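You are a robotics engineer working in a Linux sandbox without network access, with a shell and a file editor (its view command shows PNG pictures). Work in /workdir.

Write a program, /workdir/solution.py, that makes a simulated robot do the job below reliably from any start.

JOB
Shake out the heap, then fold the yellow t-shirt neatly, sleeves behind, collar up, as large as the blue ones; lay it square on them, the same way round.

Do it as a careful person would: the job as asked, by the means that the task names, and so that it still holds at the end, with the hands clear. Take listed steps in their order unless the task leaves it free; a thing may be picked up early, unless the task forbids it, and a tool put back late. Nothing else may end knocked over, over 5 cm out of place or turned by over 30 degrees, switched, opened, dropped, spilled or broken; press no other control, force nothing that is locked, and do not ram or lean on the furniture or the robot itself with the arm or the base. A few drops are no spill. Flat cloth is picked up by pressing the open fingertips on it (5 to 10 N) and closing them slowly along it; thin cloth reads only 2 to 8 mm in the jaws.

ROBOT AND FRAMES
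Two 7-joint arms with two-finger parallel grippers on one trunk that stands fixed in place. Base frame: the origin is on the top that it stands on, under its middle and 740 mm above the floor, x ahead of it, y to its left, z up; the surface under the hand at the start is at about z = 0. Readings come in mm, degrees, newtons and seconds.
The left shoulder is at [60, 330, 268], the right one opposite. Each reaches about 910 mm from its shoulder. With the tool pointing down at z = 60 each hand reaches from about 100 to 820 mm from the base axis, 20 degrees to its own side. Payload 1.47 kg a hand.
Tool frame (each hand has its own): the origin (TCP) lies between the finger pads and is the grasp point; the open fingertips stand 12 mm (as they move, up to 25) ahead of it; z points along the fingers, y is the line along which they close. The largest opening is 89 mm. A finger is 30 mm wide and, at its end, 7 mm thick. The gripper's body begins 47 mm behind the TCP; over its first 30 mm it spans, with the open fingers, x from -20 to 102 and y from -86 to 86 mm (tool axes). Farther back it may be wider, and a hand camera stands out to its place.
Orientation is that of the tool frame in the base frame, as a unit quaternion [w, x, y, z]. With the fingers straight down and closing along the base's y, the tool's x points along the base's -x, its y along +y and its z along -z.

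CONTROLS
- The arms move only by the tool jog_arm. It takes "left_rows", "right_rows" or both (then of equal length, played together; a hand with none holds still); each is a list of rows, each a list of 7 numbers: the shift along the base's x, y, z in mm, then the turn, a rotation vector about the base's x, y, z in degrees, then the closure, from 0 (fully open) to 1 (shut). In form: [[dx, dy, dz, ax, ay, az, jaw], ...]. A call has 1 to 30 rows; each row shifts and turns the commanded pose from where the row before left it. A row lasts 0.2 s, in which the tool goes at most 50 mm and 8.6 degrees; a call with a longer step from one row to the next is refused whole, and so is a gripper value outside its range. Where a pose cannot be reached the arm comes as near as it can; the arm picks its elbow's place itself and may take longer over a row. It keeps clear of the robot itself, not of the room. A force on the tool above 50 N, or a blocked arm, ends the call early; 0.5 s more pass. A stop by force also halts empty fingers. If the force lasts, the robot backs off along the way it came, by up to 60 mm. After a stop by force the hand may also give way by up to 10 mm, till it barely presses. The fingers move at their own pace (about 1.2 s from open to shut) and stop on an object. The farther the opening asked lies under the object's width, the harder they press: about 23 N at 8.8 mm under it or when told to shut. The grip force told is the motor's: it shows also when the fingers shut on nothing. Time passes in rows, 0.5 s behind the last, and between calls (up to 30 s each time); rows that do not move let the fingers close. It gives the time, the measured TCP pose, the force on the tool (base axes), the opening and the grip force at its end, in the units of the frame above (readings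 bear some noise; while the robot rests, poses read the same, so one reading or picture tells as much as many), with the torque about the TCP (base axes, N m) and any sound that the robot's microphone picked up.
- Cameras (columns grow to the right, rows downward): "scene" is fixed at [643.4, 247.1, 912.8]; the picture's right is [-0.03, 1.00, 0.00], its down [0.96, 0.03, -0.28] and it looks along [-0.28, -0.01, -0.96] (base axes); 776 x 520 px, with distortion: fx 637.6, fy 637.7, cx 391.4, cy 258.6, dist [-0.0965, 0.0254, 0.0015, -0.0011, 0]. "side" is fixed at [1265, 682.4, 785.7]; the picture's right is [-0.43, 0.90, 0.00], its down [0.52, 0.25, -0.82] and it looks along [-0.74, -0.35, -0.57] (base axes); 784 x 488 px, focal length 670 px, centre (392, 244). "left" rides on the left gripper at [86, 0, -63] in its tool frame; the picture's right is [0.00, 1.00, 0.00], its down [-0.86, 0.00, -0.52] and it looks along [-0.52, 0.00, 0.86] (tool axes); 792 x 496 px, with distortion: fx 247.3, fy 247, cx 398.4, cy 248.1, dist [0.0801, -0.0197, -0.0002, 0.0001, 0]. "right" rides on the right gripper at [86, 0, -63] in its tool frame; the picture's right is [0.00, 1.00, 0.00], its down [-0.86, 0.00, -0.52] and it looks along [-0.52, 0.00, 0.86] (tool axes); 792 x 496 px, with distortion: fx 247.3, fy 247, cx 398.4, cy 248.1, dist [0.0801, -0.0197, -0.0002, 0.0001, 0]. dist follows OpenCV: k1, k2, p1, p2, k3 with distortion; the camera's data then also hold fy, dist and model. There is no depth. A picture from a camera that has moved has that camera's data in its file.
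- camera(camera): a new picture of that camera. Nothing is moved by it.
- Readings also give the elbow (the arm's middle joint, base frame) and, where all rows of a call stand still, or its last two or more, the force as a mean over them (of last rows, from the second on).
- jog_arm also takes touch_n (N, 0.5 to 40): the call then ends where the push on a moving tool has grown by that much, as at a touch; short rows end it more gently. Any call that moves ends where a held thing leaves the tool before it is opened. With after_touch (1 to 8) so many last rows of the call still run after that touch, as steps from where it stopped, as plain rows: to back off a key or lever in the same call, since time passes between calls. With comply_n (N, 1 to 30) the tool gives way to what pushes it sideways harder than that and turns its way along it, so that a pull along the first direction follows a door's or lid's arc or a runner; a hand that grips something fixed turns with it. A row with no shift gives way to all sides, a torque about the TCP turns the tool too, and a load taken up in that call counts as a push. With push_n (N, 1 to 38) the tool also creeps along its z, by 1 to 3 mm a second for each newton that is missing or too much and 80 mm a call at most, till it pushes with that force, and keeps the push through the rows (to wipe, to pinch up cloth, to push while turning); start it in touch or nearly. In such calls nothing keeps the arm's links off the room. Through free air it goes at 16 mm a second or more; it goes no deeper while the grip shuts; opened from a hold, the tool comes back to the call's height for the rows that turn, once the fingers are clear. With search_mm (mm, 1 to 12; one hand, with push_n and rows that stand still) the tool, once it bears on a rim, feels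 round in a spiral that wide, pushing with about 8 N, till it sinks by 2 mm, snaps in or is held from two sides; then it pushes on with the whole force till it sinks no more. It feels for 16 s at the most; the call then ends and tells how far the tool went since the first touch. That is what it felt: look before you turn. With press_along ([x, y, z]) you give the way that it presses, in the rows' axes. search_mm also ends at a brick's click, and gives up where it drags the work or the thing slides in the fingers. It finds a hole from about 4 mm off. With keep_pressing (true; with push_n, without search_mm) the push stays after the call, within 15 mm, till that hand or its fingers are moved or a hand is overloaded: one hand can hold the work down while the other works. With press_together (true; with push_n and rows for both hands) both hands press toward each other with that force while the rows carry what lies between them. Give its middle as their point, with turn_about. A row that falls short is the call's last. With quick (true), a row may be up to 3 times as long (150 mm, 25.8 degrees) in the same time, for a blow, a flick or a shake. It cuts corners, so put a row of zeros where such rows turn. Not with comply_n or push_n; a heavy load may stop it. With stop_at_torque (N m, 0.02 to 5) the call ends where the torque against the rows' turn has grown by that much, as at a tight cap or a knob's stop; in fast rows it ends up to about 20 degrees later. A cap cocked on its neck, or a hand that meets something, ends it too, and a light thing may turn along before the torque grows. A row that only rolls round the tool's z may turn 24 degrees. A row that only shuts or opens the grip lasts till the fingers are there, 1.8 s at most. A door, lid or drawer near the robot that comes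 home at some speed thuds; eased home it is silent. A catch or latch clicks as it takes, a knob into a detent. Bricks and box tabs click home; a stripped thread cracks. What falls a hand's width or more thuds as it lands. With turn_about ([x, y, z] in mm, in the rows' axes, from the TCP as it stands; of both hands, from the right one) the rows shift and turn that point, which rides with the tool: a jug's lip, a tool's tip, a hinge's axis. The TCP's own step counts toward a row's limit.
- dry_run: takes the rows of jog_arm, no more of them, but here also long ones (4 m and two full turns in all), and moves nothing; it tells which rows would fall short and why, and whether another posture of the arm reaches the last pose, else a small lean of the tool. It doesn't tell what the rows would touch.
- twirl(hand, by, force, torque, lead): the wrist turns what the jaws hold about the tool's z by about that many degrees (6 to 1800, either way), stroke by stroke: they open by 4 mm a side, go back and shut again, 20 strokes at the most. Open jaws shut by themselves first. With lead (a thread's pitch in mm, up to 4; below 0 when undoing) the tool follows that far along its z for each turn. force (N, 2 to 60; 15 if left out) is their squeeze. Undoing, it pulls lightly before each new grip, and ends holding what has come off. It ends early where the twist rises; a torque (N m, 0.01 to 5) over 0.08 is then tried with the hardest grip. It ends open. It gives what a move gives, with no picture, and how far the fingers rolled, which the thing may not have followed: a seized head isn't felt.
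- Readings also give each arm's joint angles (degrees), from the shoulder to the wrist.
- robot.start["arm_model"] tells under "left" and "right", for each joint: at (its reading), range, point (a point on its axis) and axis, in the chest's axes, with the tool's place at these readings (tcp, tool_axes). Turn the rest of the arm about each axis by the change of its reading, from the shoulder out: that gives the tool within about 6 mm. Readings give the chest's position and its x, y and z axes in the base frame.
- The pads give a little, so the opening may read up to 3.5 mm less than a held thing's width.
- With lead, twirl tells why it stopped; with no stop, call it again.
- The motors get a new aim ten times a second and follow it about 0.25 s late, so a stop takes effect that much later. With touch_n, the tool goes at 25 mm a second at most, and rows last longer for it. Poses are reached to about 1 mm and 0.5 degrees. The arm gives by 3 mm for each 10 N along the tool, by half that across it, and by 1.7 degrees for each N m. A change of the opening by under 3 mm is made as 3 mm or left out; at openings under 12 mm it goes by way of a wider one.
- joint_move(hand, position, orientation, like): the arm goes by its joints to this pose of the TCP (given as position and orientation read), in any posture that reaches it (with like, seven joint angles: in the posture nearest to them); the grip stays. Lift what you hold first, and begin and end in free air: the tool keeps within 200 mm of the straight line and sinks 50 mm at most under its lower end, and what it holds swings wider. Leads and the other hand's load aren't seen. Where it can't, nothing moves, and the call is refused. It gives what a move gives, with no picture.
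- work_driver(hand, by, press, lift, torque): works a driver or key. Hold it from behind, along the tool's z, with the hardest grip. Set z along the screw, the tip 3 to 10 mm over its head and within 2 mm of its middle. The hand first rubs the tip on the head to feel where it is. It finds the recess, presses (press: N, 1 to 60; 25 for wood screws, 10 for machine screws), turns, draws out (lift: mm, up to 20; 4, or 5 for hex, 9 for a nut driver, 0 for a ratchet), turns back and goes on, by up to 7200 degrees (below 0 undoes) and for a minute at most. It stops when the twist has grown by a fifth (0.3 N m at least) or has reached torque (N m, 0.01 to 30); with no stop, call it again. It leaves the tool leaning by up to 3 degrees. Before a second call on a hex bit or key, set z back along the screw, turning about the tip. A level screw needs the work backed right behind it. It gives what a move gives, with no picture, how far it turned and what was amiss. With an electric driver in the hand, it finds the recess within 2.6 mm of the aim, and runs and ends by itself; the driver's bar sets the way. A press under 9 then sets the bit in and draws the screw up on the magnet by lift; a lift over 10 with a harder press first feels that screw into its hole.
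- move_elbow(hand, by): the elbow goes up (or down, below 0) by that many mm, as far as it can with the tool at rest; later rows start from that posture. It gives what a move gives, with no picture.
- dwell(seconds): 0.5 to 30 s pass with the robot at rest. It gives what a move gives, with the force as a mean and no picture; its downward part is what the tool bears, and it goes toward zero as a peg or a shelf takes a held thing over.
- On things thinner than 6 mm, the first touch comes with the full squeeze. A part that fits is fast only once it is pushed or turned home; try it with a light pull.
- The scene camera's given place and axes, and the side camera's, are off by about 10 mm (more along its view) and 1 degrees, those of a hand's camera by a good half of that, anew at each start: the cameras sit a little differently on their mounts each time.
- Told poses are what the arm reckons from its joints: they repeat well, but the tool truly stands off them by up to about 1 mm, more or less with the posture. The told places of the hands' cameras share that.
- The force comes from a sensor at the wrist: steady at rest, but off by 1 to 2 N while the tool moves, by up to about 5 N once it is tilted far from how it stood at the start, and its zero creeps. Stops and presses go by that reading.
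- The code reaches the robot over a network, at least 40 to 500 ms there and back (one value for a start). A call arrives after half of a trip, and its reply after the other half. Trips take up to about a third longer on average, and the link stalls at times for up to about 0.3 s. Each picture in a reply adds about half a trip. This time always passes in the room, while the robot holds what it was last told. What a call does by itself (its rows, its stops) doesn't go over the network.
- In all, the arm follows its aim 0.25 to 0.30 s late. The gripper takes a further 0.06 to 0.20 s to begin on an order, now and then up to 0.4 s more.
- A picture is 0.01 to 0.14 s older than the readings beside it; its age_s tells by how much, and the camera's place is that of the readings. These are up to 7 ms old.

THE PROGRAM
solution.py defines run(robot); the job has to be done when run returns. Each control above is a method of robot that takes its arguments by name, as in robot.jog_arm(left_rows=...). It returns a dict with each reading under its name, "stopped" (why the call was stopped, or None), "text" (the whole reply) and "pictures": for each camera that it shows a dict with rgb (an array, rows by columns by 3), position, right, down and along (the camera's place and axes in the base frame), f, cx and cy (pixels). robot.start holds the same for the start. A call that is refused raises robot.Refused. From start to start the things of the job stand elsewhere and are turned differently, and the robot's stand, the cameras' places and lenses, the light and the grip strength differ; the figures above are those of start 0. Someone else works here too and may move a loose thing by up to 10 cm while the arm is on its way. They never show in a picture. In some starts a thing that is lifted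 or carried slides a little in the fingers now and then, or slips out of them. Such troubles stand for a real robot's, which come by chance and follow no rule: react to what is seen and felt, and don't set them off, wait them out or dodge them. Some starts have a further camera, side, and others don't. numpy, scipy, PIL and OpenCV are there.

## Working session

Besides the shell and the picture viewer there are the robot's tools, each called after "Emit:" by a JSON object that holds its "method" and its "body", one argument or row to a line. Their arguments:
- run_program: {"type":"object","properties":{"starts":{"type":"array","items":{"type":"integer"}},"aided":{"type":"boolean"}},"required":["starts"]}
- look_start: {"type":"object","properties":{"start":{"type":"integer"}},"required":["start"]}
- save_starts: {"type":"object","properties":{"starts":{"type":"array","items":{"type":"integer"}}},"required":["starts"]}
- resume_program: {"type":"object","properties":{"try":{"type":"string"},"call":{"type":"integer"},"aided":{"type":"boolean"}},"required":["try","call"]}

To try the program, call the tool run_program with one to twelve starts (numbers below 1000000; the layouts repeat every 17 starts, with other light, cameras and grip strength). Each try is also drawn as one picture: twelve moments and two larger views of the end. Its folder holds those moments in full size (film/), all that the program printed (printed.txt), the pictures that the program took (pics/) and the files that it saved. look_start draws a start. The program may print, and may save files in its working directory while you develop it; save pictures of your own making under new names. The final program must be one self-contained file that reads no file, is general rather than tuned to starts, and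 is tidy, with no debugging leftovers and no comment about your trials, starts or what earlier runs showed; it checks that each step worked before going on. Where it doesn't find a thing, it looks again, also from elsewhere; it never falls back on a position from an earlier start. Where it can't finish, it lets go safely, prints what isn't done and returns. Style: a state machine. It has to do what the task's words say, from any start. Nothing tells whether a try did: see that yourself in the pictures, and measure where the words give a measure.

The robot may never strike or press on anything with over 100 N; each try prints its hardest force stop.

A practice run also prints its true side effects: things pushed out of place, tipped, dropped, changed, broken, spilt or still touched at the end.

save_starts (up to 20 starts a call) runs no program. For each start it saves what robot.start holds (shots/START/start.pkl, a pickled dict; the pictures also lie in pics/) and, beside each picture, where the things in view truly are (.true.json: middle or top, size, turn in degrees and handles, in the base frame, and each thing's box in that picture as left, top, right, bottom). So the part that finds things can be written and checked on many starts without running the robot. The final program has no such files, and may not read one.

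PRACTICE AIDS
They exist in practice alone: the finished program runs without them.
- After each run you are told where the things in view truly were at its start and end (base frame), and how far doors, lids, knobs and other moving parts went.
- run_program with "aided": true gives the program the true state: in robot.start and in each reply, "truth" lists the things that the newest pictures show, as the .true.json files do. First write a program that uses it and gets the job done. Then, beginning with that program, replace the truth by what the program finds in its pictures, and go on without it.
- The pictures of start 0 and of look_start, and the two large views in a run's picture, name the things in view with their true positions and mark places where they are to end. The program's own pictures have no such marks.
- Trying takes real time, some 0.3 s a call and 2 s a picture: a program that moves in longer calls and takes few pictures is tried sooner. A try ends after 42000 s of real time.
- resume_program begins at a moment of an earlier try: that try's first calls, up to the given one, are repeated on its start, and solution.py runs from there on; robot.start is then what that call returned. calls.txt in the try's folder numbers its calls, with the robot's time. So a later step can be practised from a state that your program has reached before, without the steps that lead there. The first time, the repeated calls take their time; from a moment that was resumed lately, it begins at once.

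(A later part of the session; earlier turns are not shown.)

View /tmp/m.jpg

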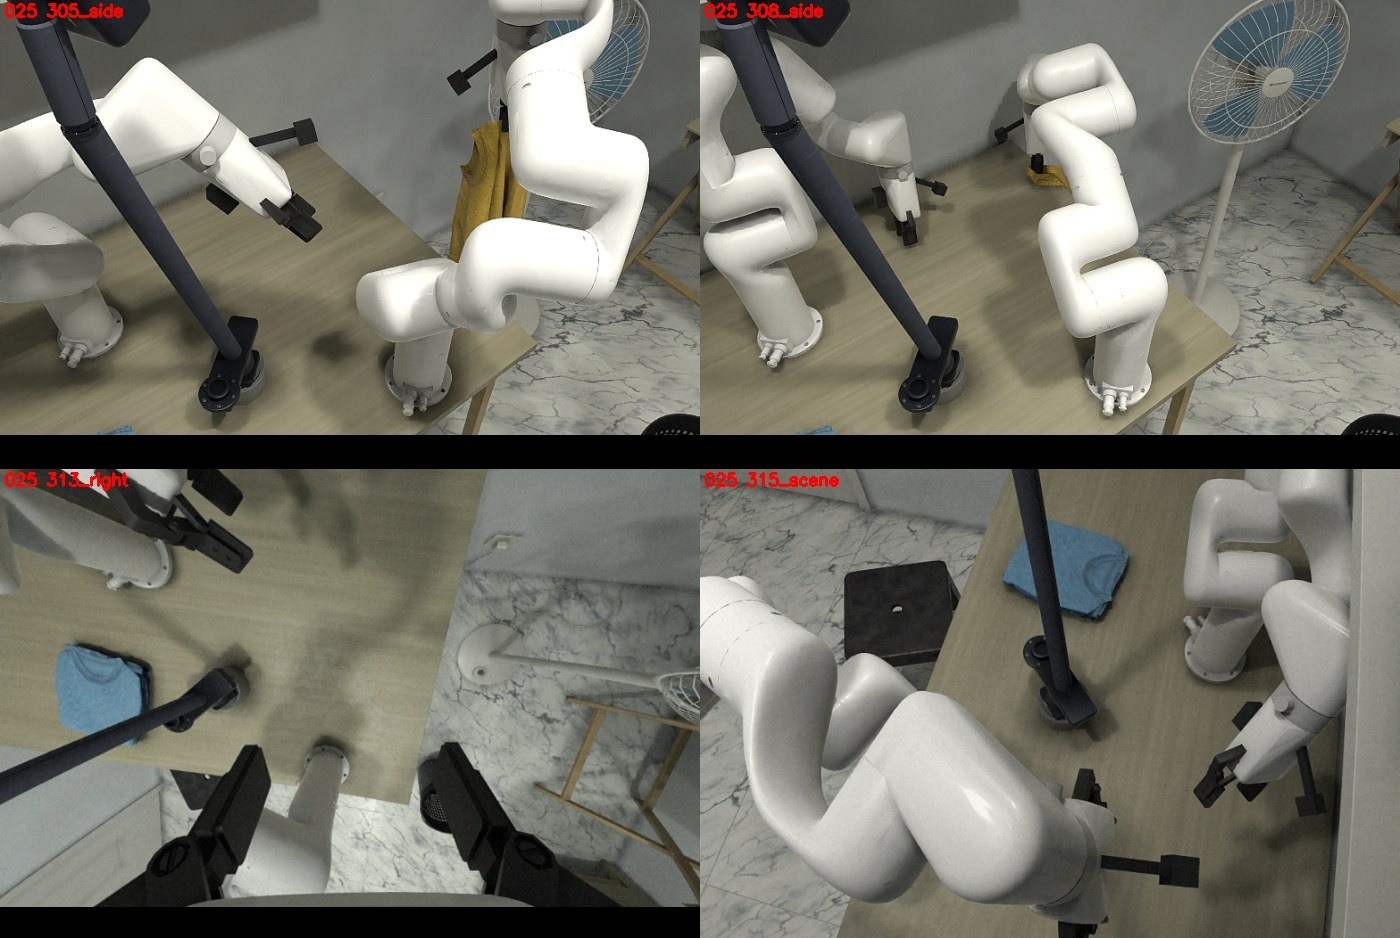

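```bash
cd /workdir; export OPENBLAS_NUM_THREADS=1; cat >> dev/views.py <<'EOF'
def seen(run):
    out=[]
    for tag,origin,step,bits,shape,truth,n in recs(f'/workdir/runs/{run}/seen.pkl'):
        out.append((tag,Outline(Grid(origin,step),np.unpackbits(bits)[:shape[0]*shape[1]].reshape(shape)>0),truth,n))
    return out
EOF
cat > /tmp/b2.py <<'EOF'
import sys; sys.path.insert(0,'/workdir/dev')
from why import *
from views import seen
h=handler(38); S=seen('025_start38'); tag,o,_,n=S[6]; fr=Spread(o,1).frame; print(tag,n,fr.origin,fr.angle)
pol=Course.polish
def polish(s,*a):
    b=s.cost; t=time.time(); r=pol(s,*a); print('    draft %.0f ->'%b,why(s),'%.1fs'%(time.time()-t),flush=True); return r
Course.polish=polish
f=Folder(h,np.array([213,240.]))
for name,out in (('real',o),('ideal',drawn(fr.at(pattern())))):
  for line in (107,99):
    try: cs=f.side(out,fr,1,line,False); print(name,line,[(c.strain,{k:g.middle.round() for k,g in c.grips.items()}) for c in cs])
    except NoWay as e: print(name,line,e)
EOF
python /tmp/b2.py; head -30 runs/025_start48/printed.txt | cut -c1-150; cat dev/mk.sh; sed -n 1,200p dev/mock0.py | cut -c1-200
```

```text
FOLD_SIDE 147 [511.6  48.7   0. ] 215.89206643290757
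    draft 188 -> strain 38.3 cost 158 l room#25 -16 @1.0 0.2s
    draft 260 -> strain 38.1 cost 166 l room#25 -16 @1.0 0.4s
    draft 360 -> strain 19.2 cost 75 l room#26 1 @1.0 0.9s
    draft 1 -> strain 0.4 cost 1  0.2s
    draft 210 -> strain 19.2 cost 75 l room#26 1 @1.0 0.2s
    draft 446 -> strain 37.7 cost 162 l room#25 -15 @1.0 0.2s
real 107 the arms cannot fold the side in where the shirt lies
    draft 215 -> strain 19.2 cost 75 l room#26 1 @1.0 0.8s
    draft 277 -> strain 19.2 cost 77 l room#26 1 @1.0 0.5s
    draft 330 -> strain 36.7 cost 164 l room#25 -15 @1.0 0.5s
    draft 1 -> strain 0.4 cost 1  0.1s
    draft 119 -> strain 19.2 cost 75 l room#26 1 @1.0 0.3s
    draft 194 -> strain 38.3 cost 157 l room#25 -16 @1.0 0.2s
real 99 the arms cannot fold the side in where the shirt lies
    draft 28 -> strain 4.1 cost 10 r room#26 22 @1.0 0.5s
    draft 46 -> strain 4.1 cost 8 r room#26 22 @1.0 0.7s
ideal 107 [(np.float64(4.115909182213682), {'left': array([405., 169.,   3.]), 'right': array([90., 48.,  3.])})]
    draft 8 -> strain 4.1 cost 8 r room#26 22 @1.0 0.1s
    draft 38 -> strain 4.1 cost 10 r room#26 22 @1.0 0.5s
ideal 99 [(np.float64(4.1398476086779175), {'left': array([405., 169.,   3.]), 'right': array([90., 48.,  3.])})]
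clock 18:06:48
room -44.0 1149 378
finding the pile of blue shirts
1 camera scene  | think 46.1 real 30/76 t 0.0(+0.0) 
2 camera left  | think 0.0 real 1/78 t 0.0(+0.0) 
3 camera right  | think 0.1 real 1/79 t 0.0(+0.0) 
4 camera scene  | think 0.2 real 2/81 t 0.0(+0.0) 
5 camera left  | think 0.0 real 2/83 t 0.0(+0.0) 
6 camera right  | think 0.1 real 1/85 t 0.0(+0.0) 
  TROUBLE Trouble('the hands find no place to look from')
finding the pile of blue shirts
7 camera scene  | think 1.0 real 3/89 t 0.0(+0.0) 
8 camera left  | think 0.0 real 1/90 t 0.0(+0.0) 
9 camera right  | think 0.0 real 1/92 t 0.0(+0.0) 
10 camera scene  | think 0.3 real 2/94 t 0.0(+0.0) 
11 camera left  | think 0.0 real 1/95 t 0.0(+0.0) 
12 camera right  | think 0.0 real 1/97 t 0.0(+0.0) 
  TROUBLE Trouble('the hands find no place to look from')
finding the pile of blue shirts
13 camera scene  | think 1.0 real 3/101 t 0.0(+0.0) 
14 camera left  | think 0.0 real 1/102 t 0.0(+0.0) 
15 camera right  | think 0.0 real 1/103 t 0.0(+0.0) 
16 camera scene  | think 0.3 real 2/106 t 0.0(+0.0) 
17 camera left  | think 0.0 real 1/107 t 0.0(+0.0) 
18 camera right  | think 0.1 real 1/108 t 0.0(+0.0) 
  TROUBLE Trouble('the hands find no place to look from')
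finding the pile of blue shirts
19 camera scene  | think 0.9 real 3/113 t 0.0(+0.0) 
20 camera left  | think 0.0 real 1/114 t 0.0(+0.0) 
21 camera right  | think 0.0 real 1/115 t 0.0(+0.0) 
#!/bin/bash
# quiet mock runs: logs in /tmp/mock_START.txt
export OPENBLAS_NUM_THREADS=1
for a in "$@"; do python /workdir/dev/mock.py $a > /tmp/mock_$a.txt 2>&1; done
"""kinematics-only stand-in for the robot: catches exceptions"""
import sys; sys.path.insert(0,'/workdir/dev')
from lib import *
class Refused(Exception): pass
class Kin:
    Refused=Refused
    def __init__(s,i):
        s.start=start(i); s.arms=arms_of(s.start); s.q={h:np.radians(s.start[h+'_joint angles']) for h in HANDS}; s.w={h:88.8 for h in HANDS}; s.t=0
        a,e,w=ROOMS[i%17]; s.room=Room(a,e,w); s.pl=Planner(s.arms,s.room); s.minc=999; s.i=i
        th={}
        for f in glob.glob(f'/workdir/shots/{i}/pics/*.true.json'):
            for t in json.load(open(f))['things']: th[(t['name'],t['centre'][2])]=t
        s.truth=s.start['truth']=sorted(th.values(),key=lambda t:(t['name'][0]!='y',-t['centre'][2]))
    def reply(s,stopped=None):
        r=dict(stopped=stopped,text='',time=round(s.t,1),truth=s.truth)
        for h in HANDS:
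            p,R=s.arms[h].pose(s.q[h][None]); x,y,z,w=Rotation.from_matrix(R[0]).as_quat()
            r.update({h+'_position':p[0].tolist(),h+'_orientation':[w,x,y,z],h+'_joint angles':np.degrees(s.q[h]).tolist(),h+'_width':max(s.w[h],4),h+'_force':[0,0,0],h+'_gripper_force':0})
        return r
    def check(s,what):
        c=min(s.pl.clearance(h,s.q[h][None],s.arms[other(h)].spheres(s.q[other(h)][None])[0])[0] for h in HANDS)
        if c<10 and c<s.minc-3: print('   MOCK clearance',round(c),what,{h:(round(s.room.gaps(s.arms[h].spheres(s.q[h][None])[0])[4:].min()),int(s.room.gaps(s.arms[h].spheres(s.q[h][None])[0])[4:].arg
        s.minc=c if c<10 else 999
    def jog_arm(s,left_rows=None,right_rows=None,quick=False,**k):
        rows={h:np.array(r) for h,r in(('left',left_rows),('right',right_rows)) if r is not None}
        cmd={h:[a[0] for a in s.arms[h].pose(s.q[h][None])] for h in rows}; n=len(next(iter(rows.values())))
        assert n<=30 and not(quick and 'push_n' in k)
        for j in range(n):
            for h,r in rows.items():
                assert norm(r[j,:3])<=50*(1+2*quick) and norm(r[j,3:6])<=8.6*(1+2*quick) and 0<=r[j,6]<=1,r[j]
                cmd[h]=[cmd[h][0]+r[j,:3],spin(np.radians(r[j,3:6]))@cmd[h][1]]
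                q,m=s.arms[h].follow(s.q[h][None],*cmd[h],4); s.q[h]=q[0]; s.w[h]=89*(1-r[j,6])
                if m[0]>10: print('   MOCK miss',h,m)
            s.check('jog')
        s.t+=n*.2+.5; return s.reply()
    def joint_move(s,hand,position,orientation,like):
        a=s.q[hand]; b=np.radians(like)
        for t in np.linspace(0,1,12): s.q[hand]=a+t*(b-a); s.check('jm')
        s.t+=1.5+np.abs(b-a).max()*1.5; return s.reply()
    def dry_run(s,**k): return dict(text='',stopped=None)
    def dwell(s,seconds): s.t+=seconds; return s.reply()
    def camera(s,camera):
        p=dict(s.start['pictures'][camera])
        if camera in HANDS:
            P,R=[a[0] for a in s.arms[camera].pose(s.q[camera][None])]; ax=CAMERA_AXES@R.T
            p.update(position=P+R@CAMERA_PLACE,right=ax[0],down=ax[1],along=ax[2])
        v=View(p); im=np.zeros_like(p['rgb']); im[:]=(130,120,100)
        cv2.fillPoly(im,[v.project(np.array(s.truth[0]['corners'])*[1,1,0]).astype('i4')],(150,120,40)); p['rgb']=im
        return dict(stopped=None,text='',pictures={camera:p},truth=s.truth)
```

Emit:
{"method": "save_starts", "body": {
  "starts": [100,101,102,103,104,105,106,107,108,109,110,111,112,113,114,115,116,117,118,119]
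}}

```text
shots/100: start.pkl, pics/000_scene.true.json, pics/000_right.true.json, pics/000_left.true.json, pics/000_side.true.json
shots/101: start.pkl, pics/000_scene.true.json, pics/000_right.true.json, pics/000_left.true.json, pics/000_side.true.json
shots/102: start.pkl, pics/000_scene.true.json, pics/000_right.true.json, pics/000_left.true.json, pics/000_side.true.json
shots/103: start.pkl, pics/000_scene.true.json, pics/000_right.true.json, pics/000_left.true.json, pics/000_side.true.json
shots/104: start.pkl, pics/000_scene.true.json, pics/000_right.true.json, pics/000_left.true.json, pics/000_side.true.json
shots/105: start.pkl, pics/000_scene.true.json, pics/000_right.true.json, pics/000_left.true.json, pics/000_side.true.json
shots/106: start.pkl, pics/000_scene.true.json, pics/000_right.true.json, pics/000_left.true.json, pics/000_side.true.json
shots/107: start.pkl, pics/000_scene.true.json, pics/000_right.true.json, pics/000_left.true.json, pics/000_side.true.json
shots/108: start.pkl, pics/000_scene.true.json, pics/000_right.true.json, pics/000_left.true.json, pics/000_side.true.json
shots/109: start.pkl, pics/000_scene.true.json, pics/000_right.true.json, pics/000_left.true.json, pics/000_side.true.json
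shots/110: start.pkl, pics/000_scene.true.json, pics/000_right.true.json, pics/000_left.true.json, pics/000_side.true.json
shots/111: start.pkl, pics/000_scene.true.json, pics/000_right.true.json, pics/000_left.true.json, pics/000_side.true.json
shots/112: start.pkl, pics/000_scene.true.json, pics/000_right.true.json, pics/000_left.true.json, pics/000_side.true.json
shots/113: start.pkl, pics/000_scene.true.json, pics/000_right.true.json, pics/000_left.true.json, pics/000_side.true.json
shots/114: start.pkl, pics/000_scene.true.json, pics/000_right.true.json, pics/000_left.true.json, pics/000_side.true.json
shots/115: start.pkl, pics/000_scene.true.json, pics/000_right.true.json, pics/000_left.true.json, pics/000_side.true.json
shots/116: start.pkl, pics/000_scene.true.json, pics/000_right.true.json, pics/000_left.true.json, pics/000_side.true.json
shots/117: start.pkl, pics/000_scene.true.json, pics/000_right.true.json, pics/000_left.true.json, pics/000_side.true.json
shots/118: start.pkl, pics/000_scene.true.json, pics/000_right.true.json, pics/000_left.true.json, pics/000_side.true.json
shots/119: start.pkl, pics/000_scene.true.json, pics/000_right.true.json, pics/000_left.true.json, pics/000_side.true.json
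```

```bash
cd /workdir; du -sh shots; df -h . | tail -1; export OPENBLAS_NUM_THREADS=1; python - <<'EOF'
import sys; sys.path.insert(0,'/workdir/dev')
from pm import mont
import cv2,numpy as np
items=[]
for n in (48,14):
    for c in ('scene','left','right'):
        items.append((cv2.imread(f'/workdir/shots/{n}/pics/000_{c}.png'),f'{n} {c}'))
mont(items,3,520)
EOF
head -20 /tmp/d1.out
```

```text
394M	shots
/dev/vda        252G  5.0G   77G   7% /
10273
[-600. -262.] 24.0 uv [-610.  239.] tot 44 cost 44 gaps 23 over -83 hem 56 | s1 1:0.0/1:0.6 | s-1 NO | half 1.8 packet [-494. -215.] 204 7s
[-208.  -40.] 222.0 uv [-175.  119.] tot 46 cost 43 gaps 4 over -70 hem 118 | s1 NO | s-1 1:3.0/1:0.7 | half 4.4 packet [-294. -117.] 42 8s
[-240.   -8.] 228.0 uv [-175.  164.] tot 51 cost 51 gaps 23 over -71 hem 117 | s1 NO | s-1 2:1.7 | half NO 5s
[-590. -315.] 30.0 uv [-640.  194.] tot 51 cost 47 gaps 0 over -95 hem 95 | s1 1:0.1/1:0.6 | s-1 NO | half NO 9s
[-569. -273.] 30.0 uv [-595.  209.] tot 52 cost 52 gaps 23 over -56 hem 80 | s1 1:0.0/1:0.7 | s-1 NO | half 2.1 packet [-467. -214.] 209 32s
[-218.  -50.] 216.0 uv [-190.  119.] tot 55 cost 54 gaps 9 over -34 hem 86 | s1 NO | s-1 2:8.5 | half NO 17s
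[-187.  -82.] 216.0 uv [-190.   74.] tot 56 cost 40 gaps -20 over -55 hem 90 | s1 NO | s-1 2:4.9 | half 4.3 packet [-280. -150.] 35 5s
[-579. -177.] 294.0 uv [-535.  284.] tot 60 cost 60 gaps 12 over -93 hem 110 | s1 1:0.1/1:0.0 | s-1 2:0.7 | half NO 2s
[-569. -188.] 288.0 uv [-535.  269.] tot 60 cost 60 gaps 14 over -78 hem 109 | s1 1:0.2/1:0.0 | s-1 2:0.6 | half NO 1s
[-547. -146.] 288.0 uv [-490.  284.] tot 61 cost 60 gaps 10 over -95 hem 94 | s1 1:0.1/1:0.0 | s-1 2:0.7 | half NO 1s
[-537. -199.] 282.0 uv [-520.  239.] tot 61 cost 60 gaps 11 over -48 hem 124 | s1 1:0.1/1:0.0 | s-1 2:0.3 | half NO 1s
[ 121. -199.] 48.0 uv [ -55. -226.] tot 61 cost 36 gaps -5 over -94 hem -9 | s1 2:0.4 | s-1 NO | half 1.2 packet [ 199. -113.] 227 6s
[-187.  -82.] 210.0 uv [-190.   74.] tot 61 cost 55 gaps -4 over -39 hem 74 | s1 NO | s-1 2:3.0 | half 2.1 packet [-288. -140.] 29 5s
[-579. -241.] 18.0 uv [-580.  239.] tot 62 cost 59 gaps 4 over -91 hem 64 | s1 1:0.0/1:1.2 | s-1 NO | half 7.4 packet [-468. -205.] 197 6s
[-515. -177.] 276.0 uv [-490.  239.] tot 62 cost 61 gaps 10 over -37 hem 110 | s1 1:0.1/1:0.0 | s-1 2:0.2 | half NO 1s
[-632. -294.] 24.0 uv [-655.  239.] tot 63 cost 63 gaps 17 over -100 hem 56 | s1 1:0.0/1:0.9 | s-1 NO | half NO 5s
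[-505. -103.] 276.0 uv [-430.  284.] tot 63 cost 62 gaps 11 over -93 hem 65 | s1 NO | s-1 2:5.0 | half NO 2s
[-240.  -71.] 222.0 uv [-220.  119.] tot 63 cost 60 gaps 2 over -35 hem 73 | s1 NO | s-1 1:0.1/1:0.0 | half NO 6s
[-558. -156.] 282.0 uv [-505.  284.] tot 63 cost 63 gaps 18 over -63 hem 79 | s1 1:0.3/1:0.0 | s-1 2:0.6 | half NO 1s
```

View /tmp/m.jpg

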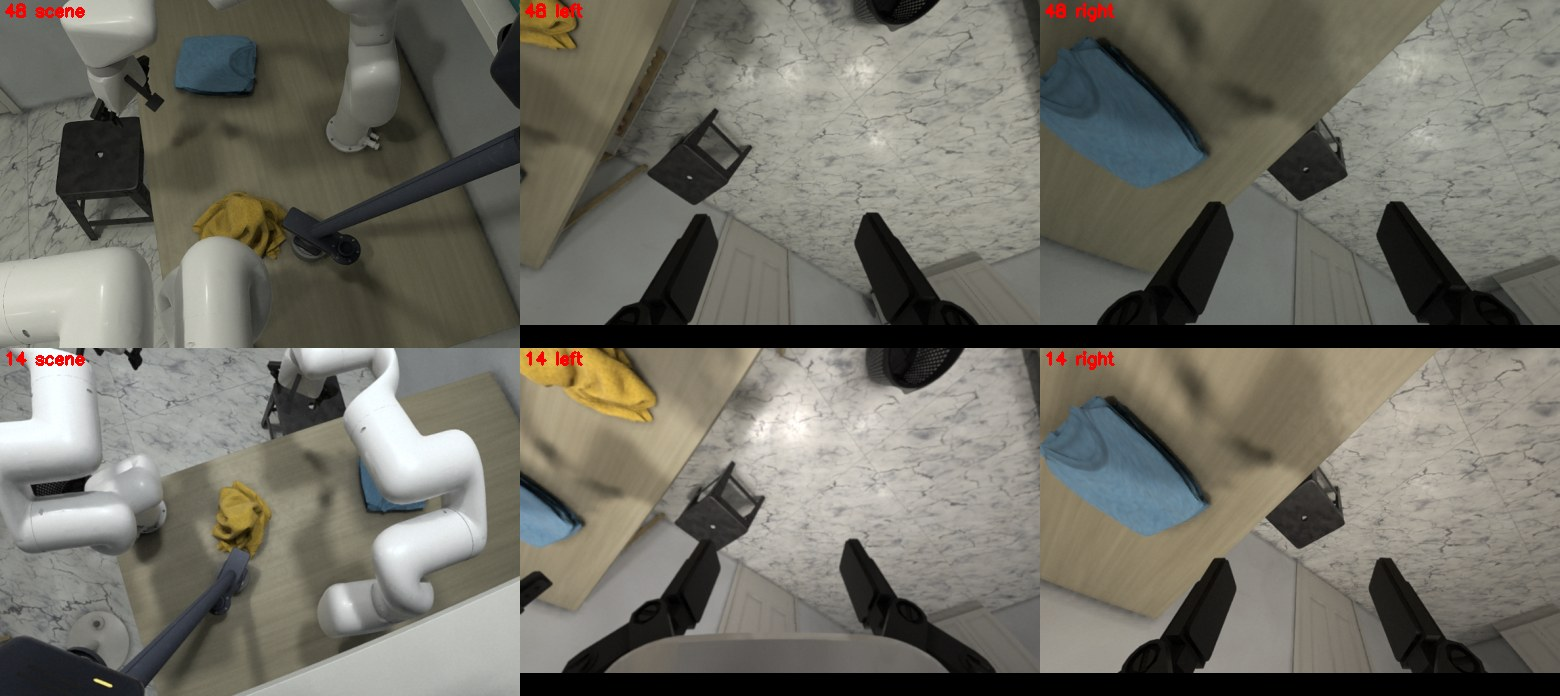

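Emit:
{"method": "save_starts", "body": {
  "starts": [120,121,122,123,124,125,126,127,128,129,130,131,132,133,134,135,136,137,138,139]
}}

```text
shots/120: start.pkl, pics/000_scene.true.json, pics/000_right.true.json, pics/000_left.true.json, pics/000_side.true.json
shots/121: start.pkl, pics/000_scene.true.json, pics/000_right.true.json, pics/000_left.true.json, pics/000_side.true.json
shots/122: start.pkl, pics/000_scene.true.json, pics/000_right.true.json, pics/000_left.true.json, pics/000_side.true.json
shots/123: start.pkl, pics/000_scene.true.json, pics/000_right.true.json, pics/000_left.true.json, pics/000_side.true.json
shots/124: start.pkl, pics/000_scene.true.json, pics/000_right.true.json, pics/000_left.true.json, pics/000_side.true.json
shots/125: start.pkl, pics/000_scene.true.json, pics/000_right.true.json, pics/000_left.true.json, pics/000_side.true.json
shots/126: start.pkl, pics/000_scene.true.json, pics/000_right.true.json, pics/000_left.true.json, pics/000_side.true.json
shots/127: start.pkl, pics/000_scene.true.json, pics/000_right.true.json, pics/000_left.true.json, pics/000_side.true.json
shots/128: start.pkl, pics/000_scene.true.json, pics/000_right.true.json, pics/000_left.true.json, pics/000_side.true.json
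shots/129: start.pkl, pics/000_scene.true.json, pics/000_right.true.json, pics/000_left.true.json, pics/000_side.true.json
shots/130: start.pkl, pics/000_scene.true.json, pics/000_right.true.json, pics/000_left.true.json, pics/000_side.true.json
shots/131: start.pkl, pics/000_scene.true.json, pics/000_right.true.json, pics/000_left.true.json, pics/000_side.true.json
shots/132: start.pkl, pics/000_scene.true.json, pics/000_right.true.json, pics/000_left.true.json, pics/000_side.true.json
shots/133: start.pkl, pics/000_scene.true.json, pics/000_right.true.json, pics/000_left.true.json, pics/000_side.true.json
shots/134: start.pkl, pics/000_scene.true.json, pics/000_right.true.json, pics/000_left.true.json, pics/000_side.true.json
shots/135: start.pkl, pics/000_scene.true.json, pics/000_right.true.json, pics/000_left.true.json, pics/000_side.true.json
shots/136: start.pkl, pics/000_scene.true.json, pics/000_right.true.json, pics/000_left.true.json, pics/000_side.true.json
shots/137: start.pkl, pics/000_scene.true.json, pics/000_right.true.json, pics/000_left.true.json, pics/000_side.true.json
shots/138: start.pkl, pics/000_scene.true.json, pics/000_right.true.json, pics/000_left.true.json, pics/000_side.true.json
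shots/139: start.pkl, pics/000_scene.true.json, pics/000_right.true.json, pics/000_left.true.json, pics/000_side.true.json
```

Emit:
{"method": "save_starts", "body": {
  "starts": [140,141,142,143,144,145,146,147,148,149,150,151,152,153,154,155,156,157,158,159]
}}

```text
shots/140: start.pkl, pics/000_scene.true.json, pics/000_right.true.json, pics/000_left.true.json, pics/000_side.true.json
shots/141: start.pkl, pics/000_scene.true.json, pics/000_right.true.json, pics/000_left.true.json, pics/000_side.true.json
shots/142: start.pkl, pics/000_scene.true.json, pics/000_right.true.json, pics/000_left.true.json, pics/000_side.true.json
shots/143: start.pkl, pics/000_scene.true.json, pics/000_right.true.json, pics/000_left.true.json, pics/000_side.true.json
shots/144: start.pkl, pics/000_scene.true.json, pics/000_right.true.json, pics/000_left.true.json, pics/000_side.true.json
shots/145: start.pkl, pics/000_scene.true.json, pics/000_right.true.json, pics/000_left.true.json, pics/000_side.true.json
shots/146: start.pkl, pics/000_scene.true.json, pics/000_right.true.json, pics/000_left.true.json, pics/000_side.true.json
shots/147: start.pkl, pics/000_scene.true.json, pics/000_right.true.json, pics/000_left.true.json, pics/000_side.true.json
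shots/148: start.pkl, pics/000_scene.true.json, pics/000_right.true.json, pics/000_left.true.json, pics/000_side.true.json
shots/149: start.pkl, pics/000_scene.true.json, pics/000_right.true.json, pics/000_left.true.json, pics/000_side.true.json
shots/150: start.pkl, pics/000_scene.true.json, pics/000_right.true.json, pics/000_left.true.json, pics/000_side.true.json
shots/151: start.pkl, pics/000_scene.true.json, pics/000_right.true.json, pics/000_left.true.json, pics/000_side.true.json
shots/152: start.pkl, pics/000_scene.true.json, pics/000_right.true.json, pics/000_left.true.json, pics/000_side.true.json
shots/153: start.pkl, pics/000_scene.true.json, pics/000_right.true.json, pics/000_left.true.json, pics/000_side.true.json
shots/154: start.pkl, pics/000_scene.true.json, pics/000_right.true.json, pics/000_left.true.json, pics/000_side.true.json
shots/155: start.pkl, pics/000_scene.true.json, pics/000_right.true.json, pics/000_left.true.json, pics/000_side.true.json
shots/156: start.pkl, pics/000_scene.true.json, pics/000_right.true.json, pics/000_left.true.json, pics/000_side.true.json
shots/157: start.pkl, pics/000_scene.true.json, pics/000_right.true.json, pics/000_left.true.json, pics/000_side.true.json
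shots/158: start.pkl, pics/000_scene.true.json, pics/000_right.true.json, pics/000_left.true.json, pics/000_side.true.json
shots/159: start.pkl, pics/000_scene.true.json, pics/000_right.true.json, pics/000_left.true.json, pics/000_side.true.json
```

Emit:
{"method": "save_starts", "body": {
  "starts": [160,161,162,163,164,165,166,167,168,169,184,185,201,202,218,219,235,236,252,253]
}}

```text
shots/160: start.pkl, pics/000_scene.true.json, pics/000_right.true.json, pics/000_left.true.json, pics/000_side.true.json
shots/161: start.pkl, pics/000_scene.true.json, pics/000_right.true.json, pics/000_left.true.json, pics/000_side.true.json
shots/162: start.pkl, pics/000_scene.true.json, pics/000_right.true.json, pics/000_left.true.json, pics/000_side.true.json
shots/163: start.pkl, pics/000_scene.true.json, pics/000_right.true.json, pics/000_left.true.json, pics/000_side.true.json
shots/164: start.pkl, pics/000_scene.true.json, pics/000_right.true.json, pics/000_left.true.json, pics/000_side.true.json
shots/165: start.pkl, pics/000_scene.true.json, pics/000_right.true.json, pics/000_left.true.json, pics/000_side.true.json
shots/166: start.pkl, pics/000_scene.true.json, pics/000_right.true.json, pics/000_left.true.json, pics/000_side.true.json
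shots/167: start.pkl, pics/000_scene.true.json, pics/000_right.true.json, pics/000_left.true.json, pics/000_side.true.json
shots/168: start.pkl, pics/000_scene.true.json, pics/000_right.true.json, pics/000_left.true.json, pics/000_side.true.json
shots/169: start.pkl, pics/000_scene.true.json, pics/000_right.true.json, pics/000_left.true.json, pics/000_side.true.json
shots/184: start.pkl, pics/000_scene.true.json, pics/000_right.true.json, pics/000_left.true.json, pics/000_side.true.json
shots/185: start.pkl, pics/000_scene.true.json, pics/000_right.true.json, pics/000_left.true.json, pics/000_side.true.json
shots/201: start.pkl, pics/000_scene.true.json, pics/000_right.true.json, pics/000_left.true.json, pics/000_side.true.json
shots/202: start.pkl, pics/000_scene.true.json, pics/000_right.true.json, pics/000_left.true.json, pics/000_side.true.json
shots/218: start.pkl, pics/000_scene.true.json, pics/000_right.true.json, pics/000_left.true.json, pics/000_side.true.json
shots/219: start.pkl, pics/000_scene.true.json, pics/000_right.true.json, pics/000_left.true.json, pics/000_side.true.json
shots/235: start.pkl, pics/000_scene.true.json, pics/000_right.true.json, pics/000_left.true.json, pics/000_side.true.json
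shots/236: start.pkl, pics/000_scene.true.json, pics/000_right.true.json, pics/000_left.true.json, pics/000_side.true.json
shots/252: start.pkl, pics/000_scene.true.json, pics/000_right.true.json, pics/000_left.true.json, pics/000_side.true.json
shots/253: start.pkl, pics/000_scene.true.json, pics/000_right.true.json, pics/000_left.true.json, pics/000_side.true.json
```

```bash
cd /workdir; export OPENBLAS_NUM_THREADS=1; cat > /tmp/r1.py <<'EOF'
import sys,os; sys.path.insert(0,'/workdir/dev')
from lib import *
ns=sorted(map(int,os.listdir('/workdir/shots')))[int(sys.argv[1])::2]; errs=[]
for n in ns:
    s=start(n); arms=arms_of(s); t=time.time()
    room=find_room([View(p) for c,p in s['pictures'].items() if c!='side'],[a.base for a in arms.values()])
    a,e,w=ROOMS[n%17]; d=np.array([wrap(room.table.angle-a),room.end-e,room.wall-w]); errs.append(d)
    gap=min((room.from_walls(c:=arms[h].spheres(np.radians(s[h+'_joint angles'])[None])[0])-RADII).min() for h in HANDS)
    if abs(d[0])>2 or np.abs(d[1:]).max()>22 or gap<20: print(n,n%17,d,'gap %.0f'%gap,'%.1fs'%(time.time()-t),flush=True)
print(len(ns),np.percentile(np.abs(errs),[50,90],axis=0))
EOF
python /tmp/r1.py 0 > /tmp/r1a.out & python /tmp/r1.py 1 > /tmp/r1b.out; wait; cat /tmp/r1a.out /tmp/r1b.out
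```

```text
4 4 [ 0. 12. 27.] gap 166 1.0s
20 3 [ 3. 36. -9.] gap 108 1.0s
104 2 [ 1.  9. -8.] gap 8 1.1s
110 8 [-1. 28. -4.] gap 151 1.2s
114 12 [  2.  24. -15.] gap 6 0.9s
122 3 [ 2. 30. -9.] gap 113 1.1s
124 5 [ 2. 30. -3.] gap 117 1.0s
140 4 [  5.  36. -21.] gap 113 1.0s
142 6 [  3.   9. -20.] gap 106 1.0s
252 14 [  0.   5. -26.] gap 169 1.0s
60 [[ 1.   9.   8. ]
 [ 2.  19.5 21. ]]
5 5 [  2.  24. -21.] gap 100 1.0s
25 8 [  2.   4. -22.] gap 10 1.1s
29 12 [ 3. 18. -3.] gap 129 1.1s
48 14 [-179.  839.  -62.] gap -328 1.1s
107 5 [  6.  42. -33.] gap 65 1.1s
115 13 [ 3. 30. -3.] gap 114 1.0s
123 4 [ 1. 24. -3.] gap 137 0.9s
131 12 [ 1. 30. -9.] gap 17 1.1s
133 14 [ -1. -43. -14.] gap 186 1.0s
139 3 [ 4. 42. -3.] gap 131 1.1s
141 5 [  3.  24. -15.] gap 106 1.1s
147 11 [ 1. 28. -4.] gap 127 1.1s
149 13 [ 5. 48.  9.] gap 207 0.9s
159 6 [  4.  15. -14.] gap 105 1.1s
167 14 [-1. 29. -8.] gap 192 1.1s
60 [[ 1.  12.5  8. ]
 [ 3.  30.  21.1]]
```

```bash
cd /workdir; for r in 025_start34 025_start35 025_start36; do dev/f.sh $r 150 | grep -a -E "FOLDS|profile|PACKET" | awk '/PACKET/{n++} n<2' | sed -E 's/T 0.*//' ; done | cut -c1-140
```

```text
  FOLDS {1: 105} FOLD_SIDE [349, 501] 323.1 
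  FOLDS {1: 103, -1: 107} FOLD_SIDE [340, 498] 325.0 
    profile 1 109 107 105 103 103 103 103 103 103 102 101 101 101 101 102 102 104 104
  FOLDS {1: 102, -1: 107} FOLD_SIDE [337, 502] 325.1 
    profile 1 105 105 104 102 104 102 102 102 101 101 101 100 100 100 102 103 103 104
    profile -1 121 122 127 128 132 134 138 141 149 154 159 166 200 206 213 205 205 195
  FOLDS {1: 102, -1: 116} FOLD_HALF [335, 502] 325.2 
    profile 1 104 104 103 102 102 102 102 102 100 99 100 100 99 100 100 102 103 103
    profile -1 120 123 126 127 127 126 122 121 120 117 114 113 112 109 107 107 106 106
  PACKET at [355.  287.8] turn 21.8 size [222.4 224.8] want [210.5 237.4] mf 395 {'size': 0.63, 'out': 0.59, 'corners': 0.33, 'collar': 0.37
  FOLDS {1: 106} FOLD_SIDE [293, 497] 333.7 
  FOLDS {1: 96, -1: 115} FOLD_SIDE [286, 503] 333.2 
    profile 1 94 98 100 100 100 99 98 97 96 97 96 93 94 93 93 92 91 90
  FOLDS {1: 96, -1: 115} FOLD_SIDE [279, 501] 334.5 
    profile 1 92 94 98 98 97 97 97 96 97 96 96 95 95 94 96 96 95 93
    profile -1 115 124 131 138 145 155 164 167 167 167 167 208 221 239 257 252 211 174
  FOLDS {1: 95, -1: 117} FOLD_HALF [279, 497] 335.0 
    profile 1 90 93 96 96 98 96 97 96 95 95 95 95 95 95 97 96 96 93
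    profile -1 114 123 126 129 127 126 124 123 122 119 116 115 116 114 115 114 115 111
  PACKET at [425.7  41.9] turn -7.6 size [229.8 227.5] want [211.5 238.3] mf 449 {'size': 0.92, 'out': 0.6, 'corners': 0.63, 'collar': 1.62}
  FOLDS {1: 106} FOLD_SIDE [571, -15] 219.1 
  FOLDS {1: 116, -1: 95} FOLD_SIDE [571, -9] 220.5 
    profile 1 107 111 114 116 117 118 119 120 119 117 118 118 116 116 116 116 115 115
  FOLDS {1: 115, -1: 94} FOLD_HALF [575, -5] 220.6 
    profile 1 103 110 113 116 118 119 121 118 118 117 117 116 115 115 115 113 113 113
    profile -1 94 92 90 89 93 94 95 95 94 95 94 94 94 93 92 93 96 98
  PACKET at [631.2 354.5] turn -9.7 size [226.1 230.8] want [211.4 237.1] mf 656 {'size': 0.73, 'out': 0.5, 'corners': 0.56, 'collar': 1.72}
```

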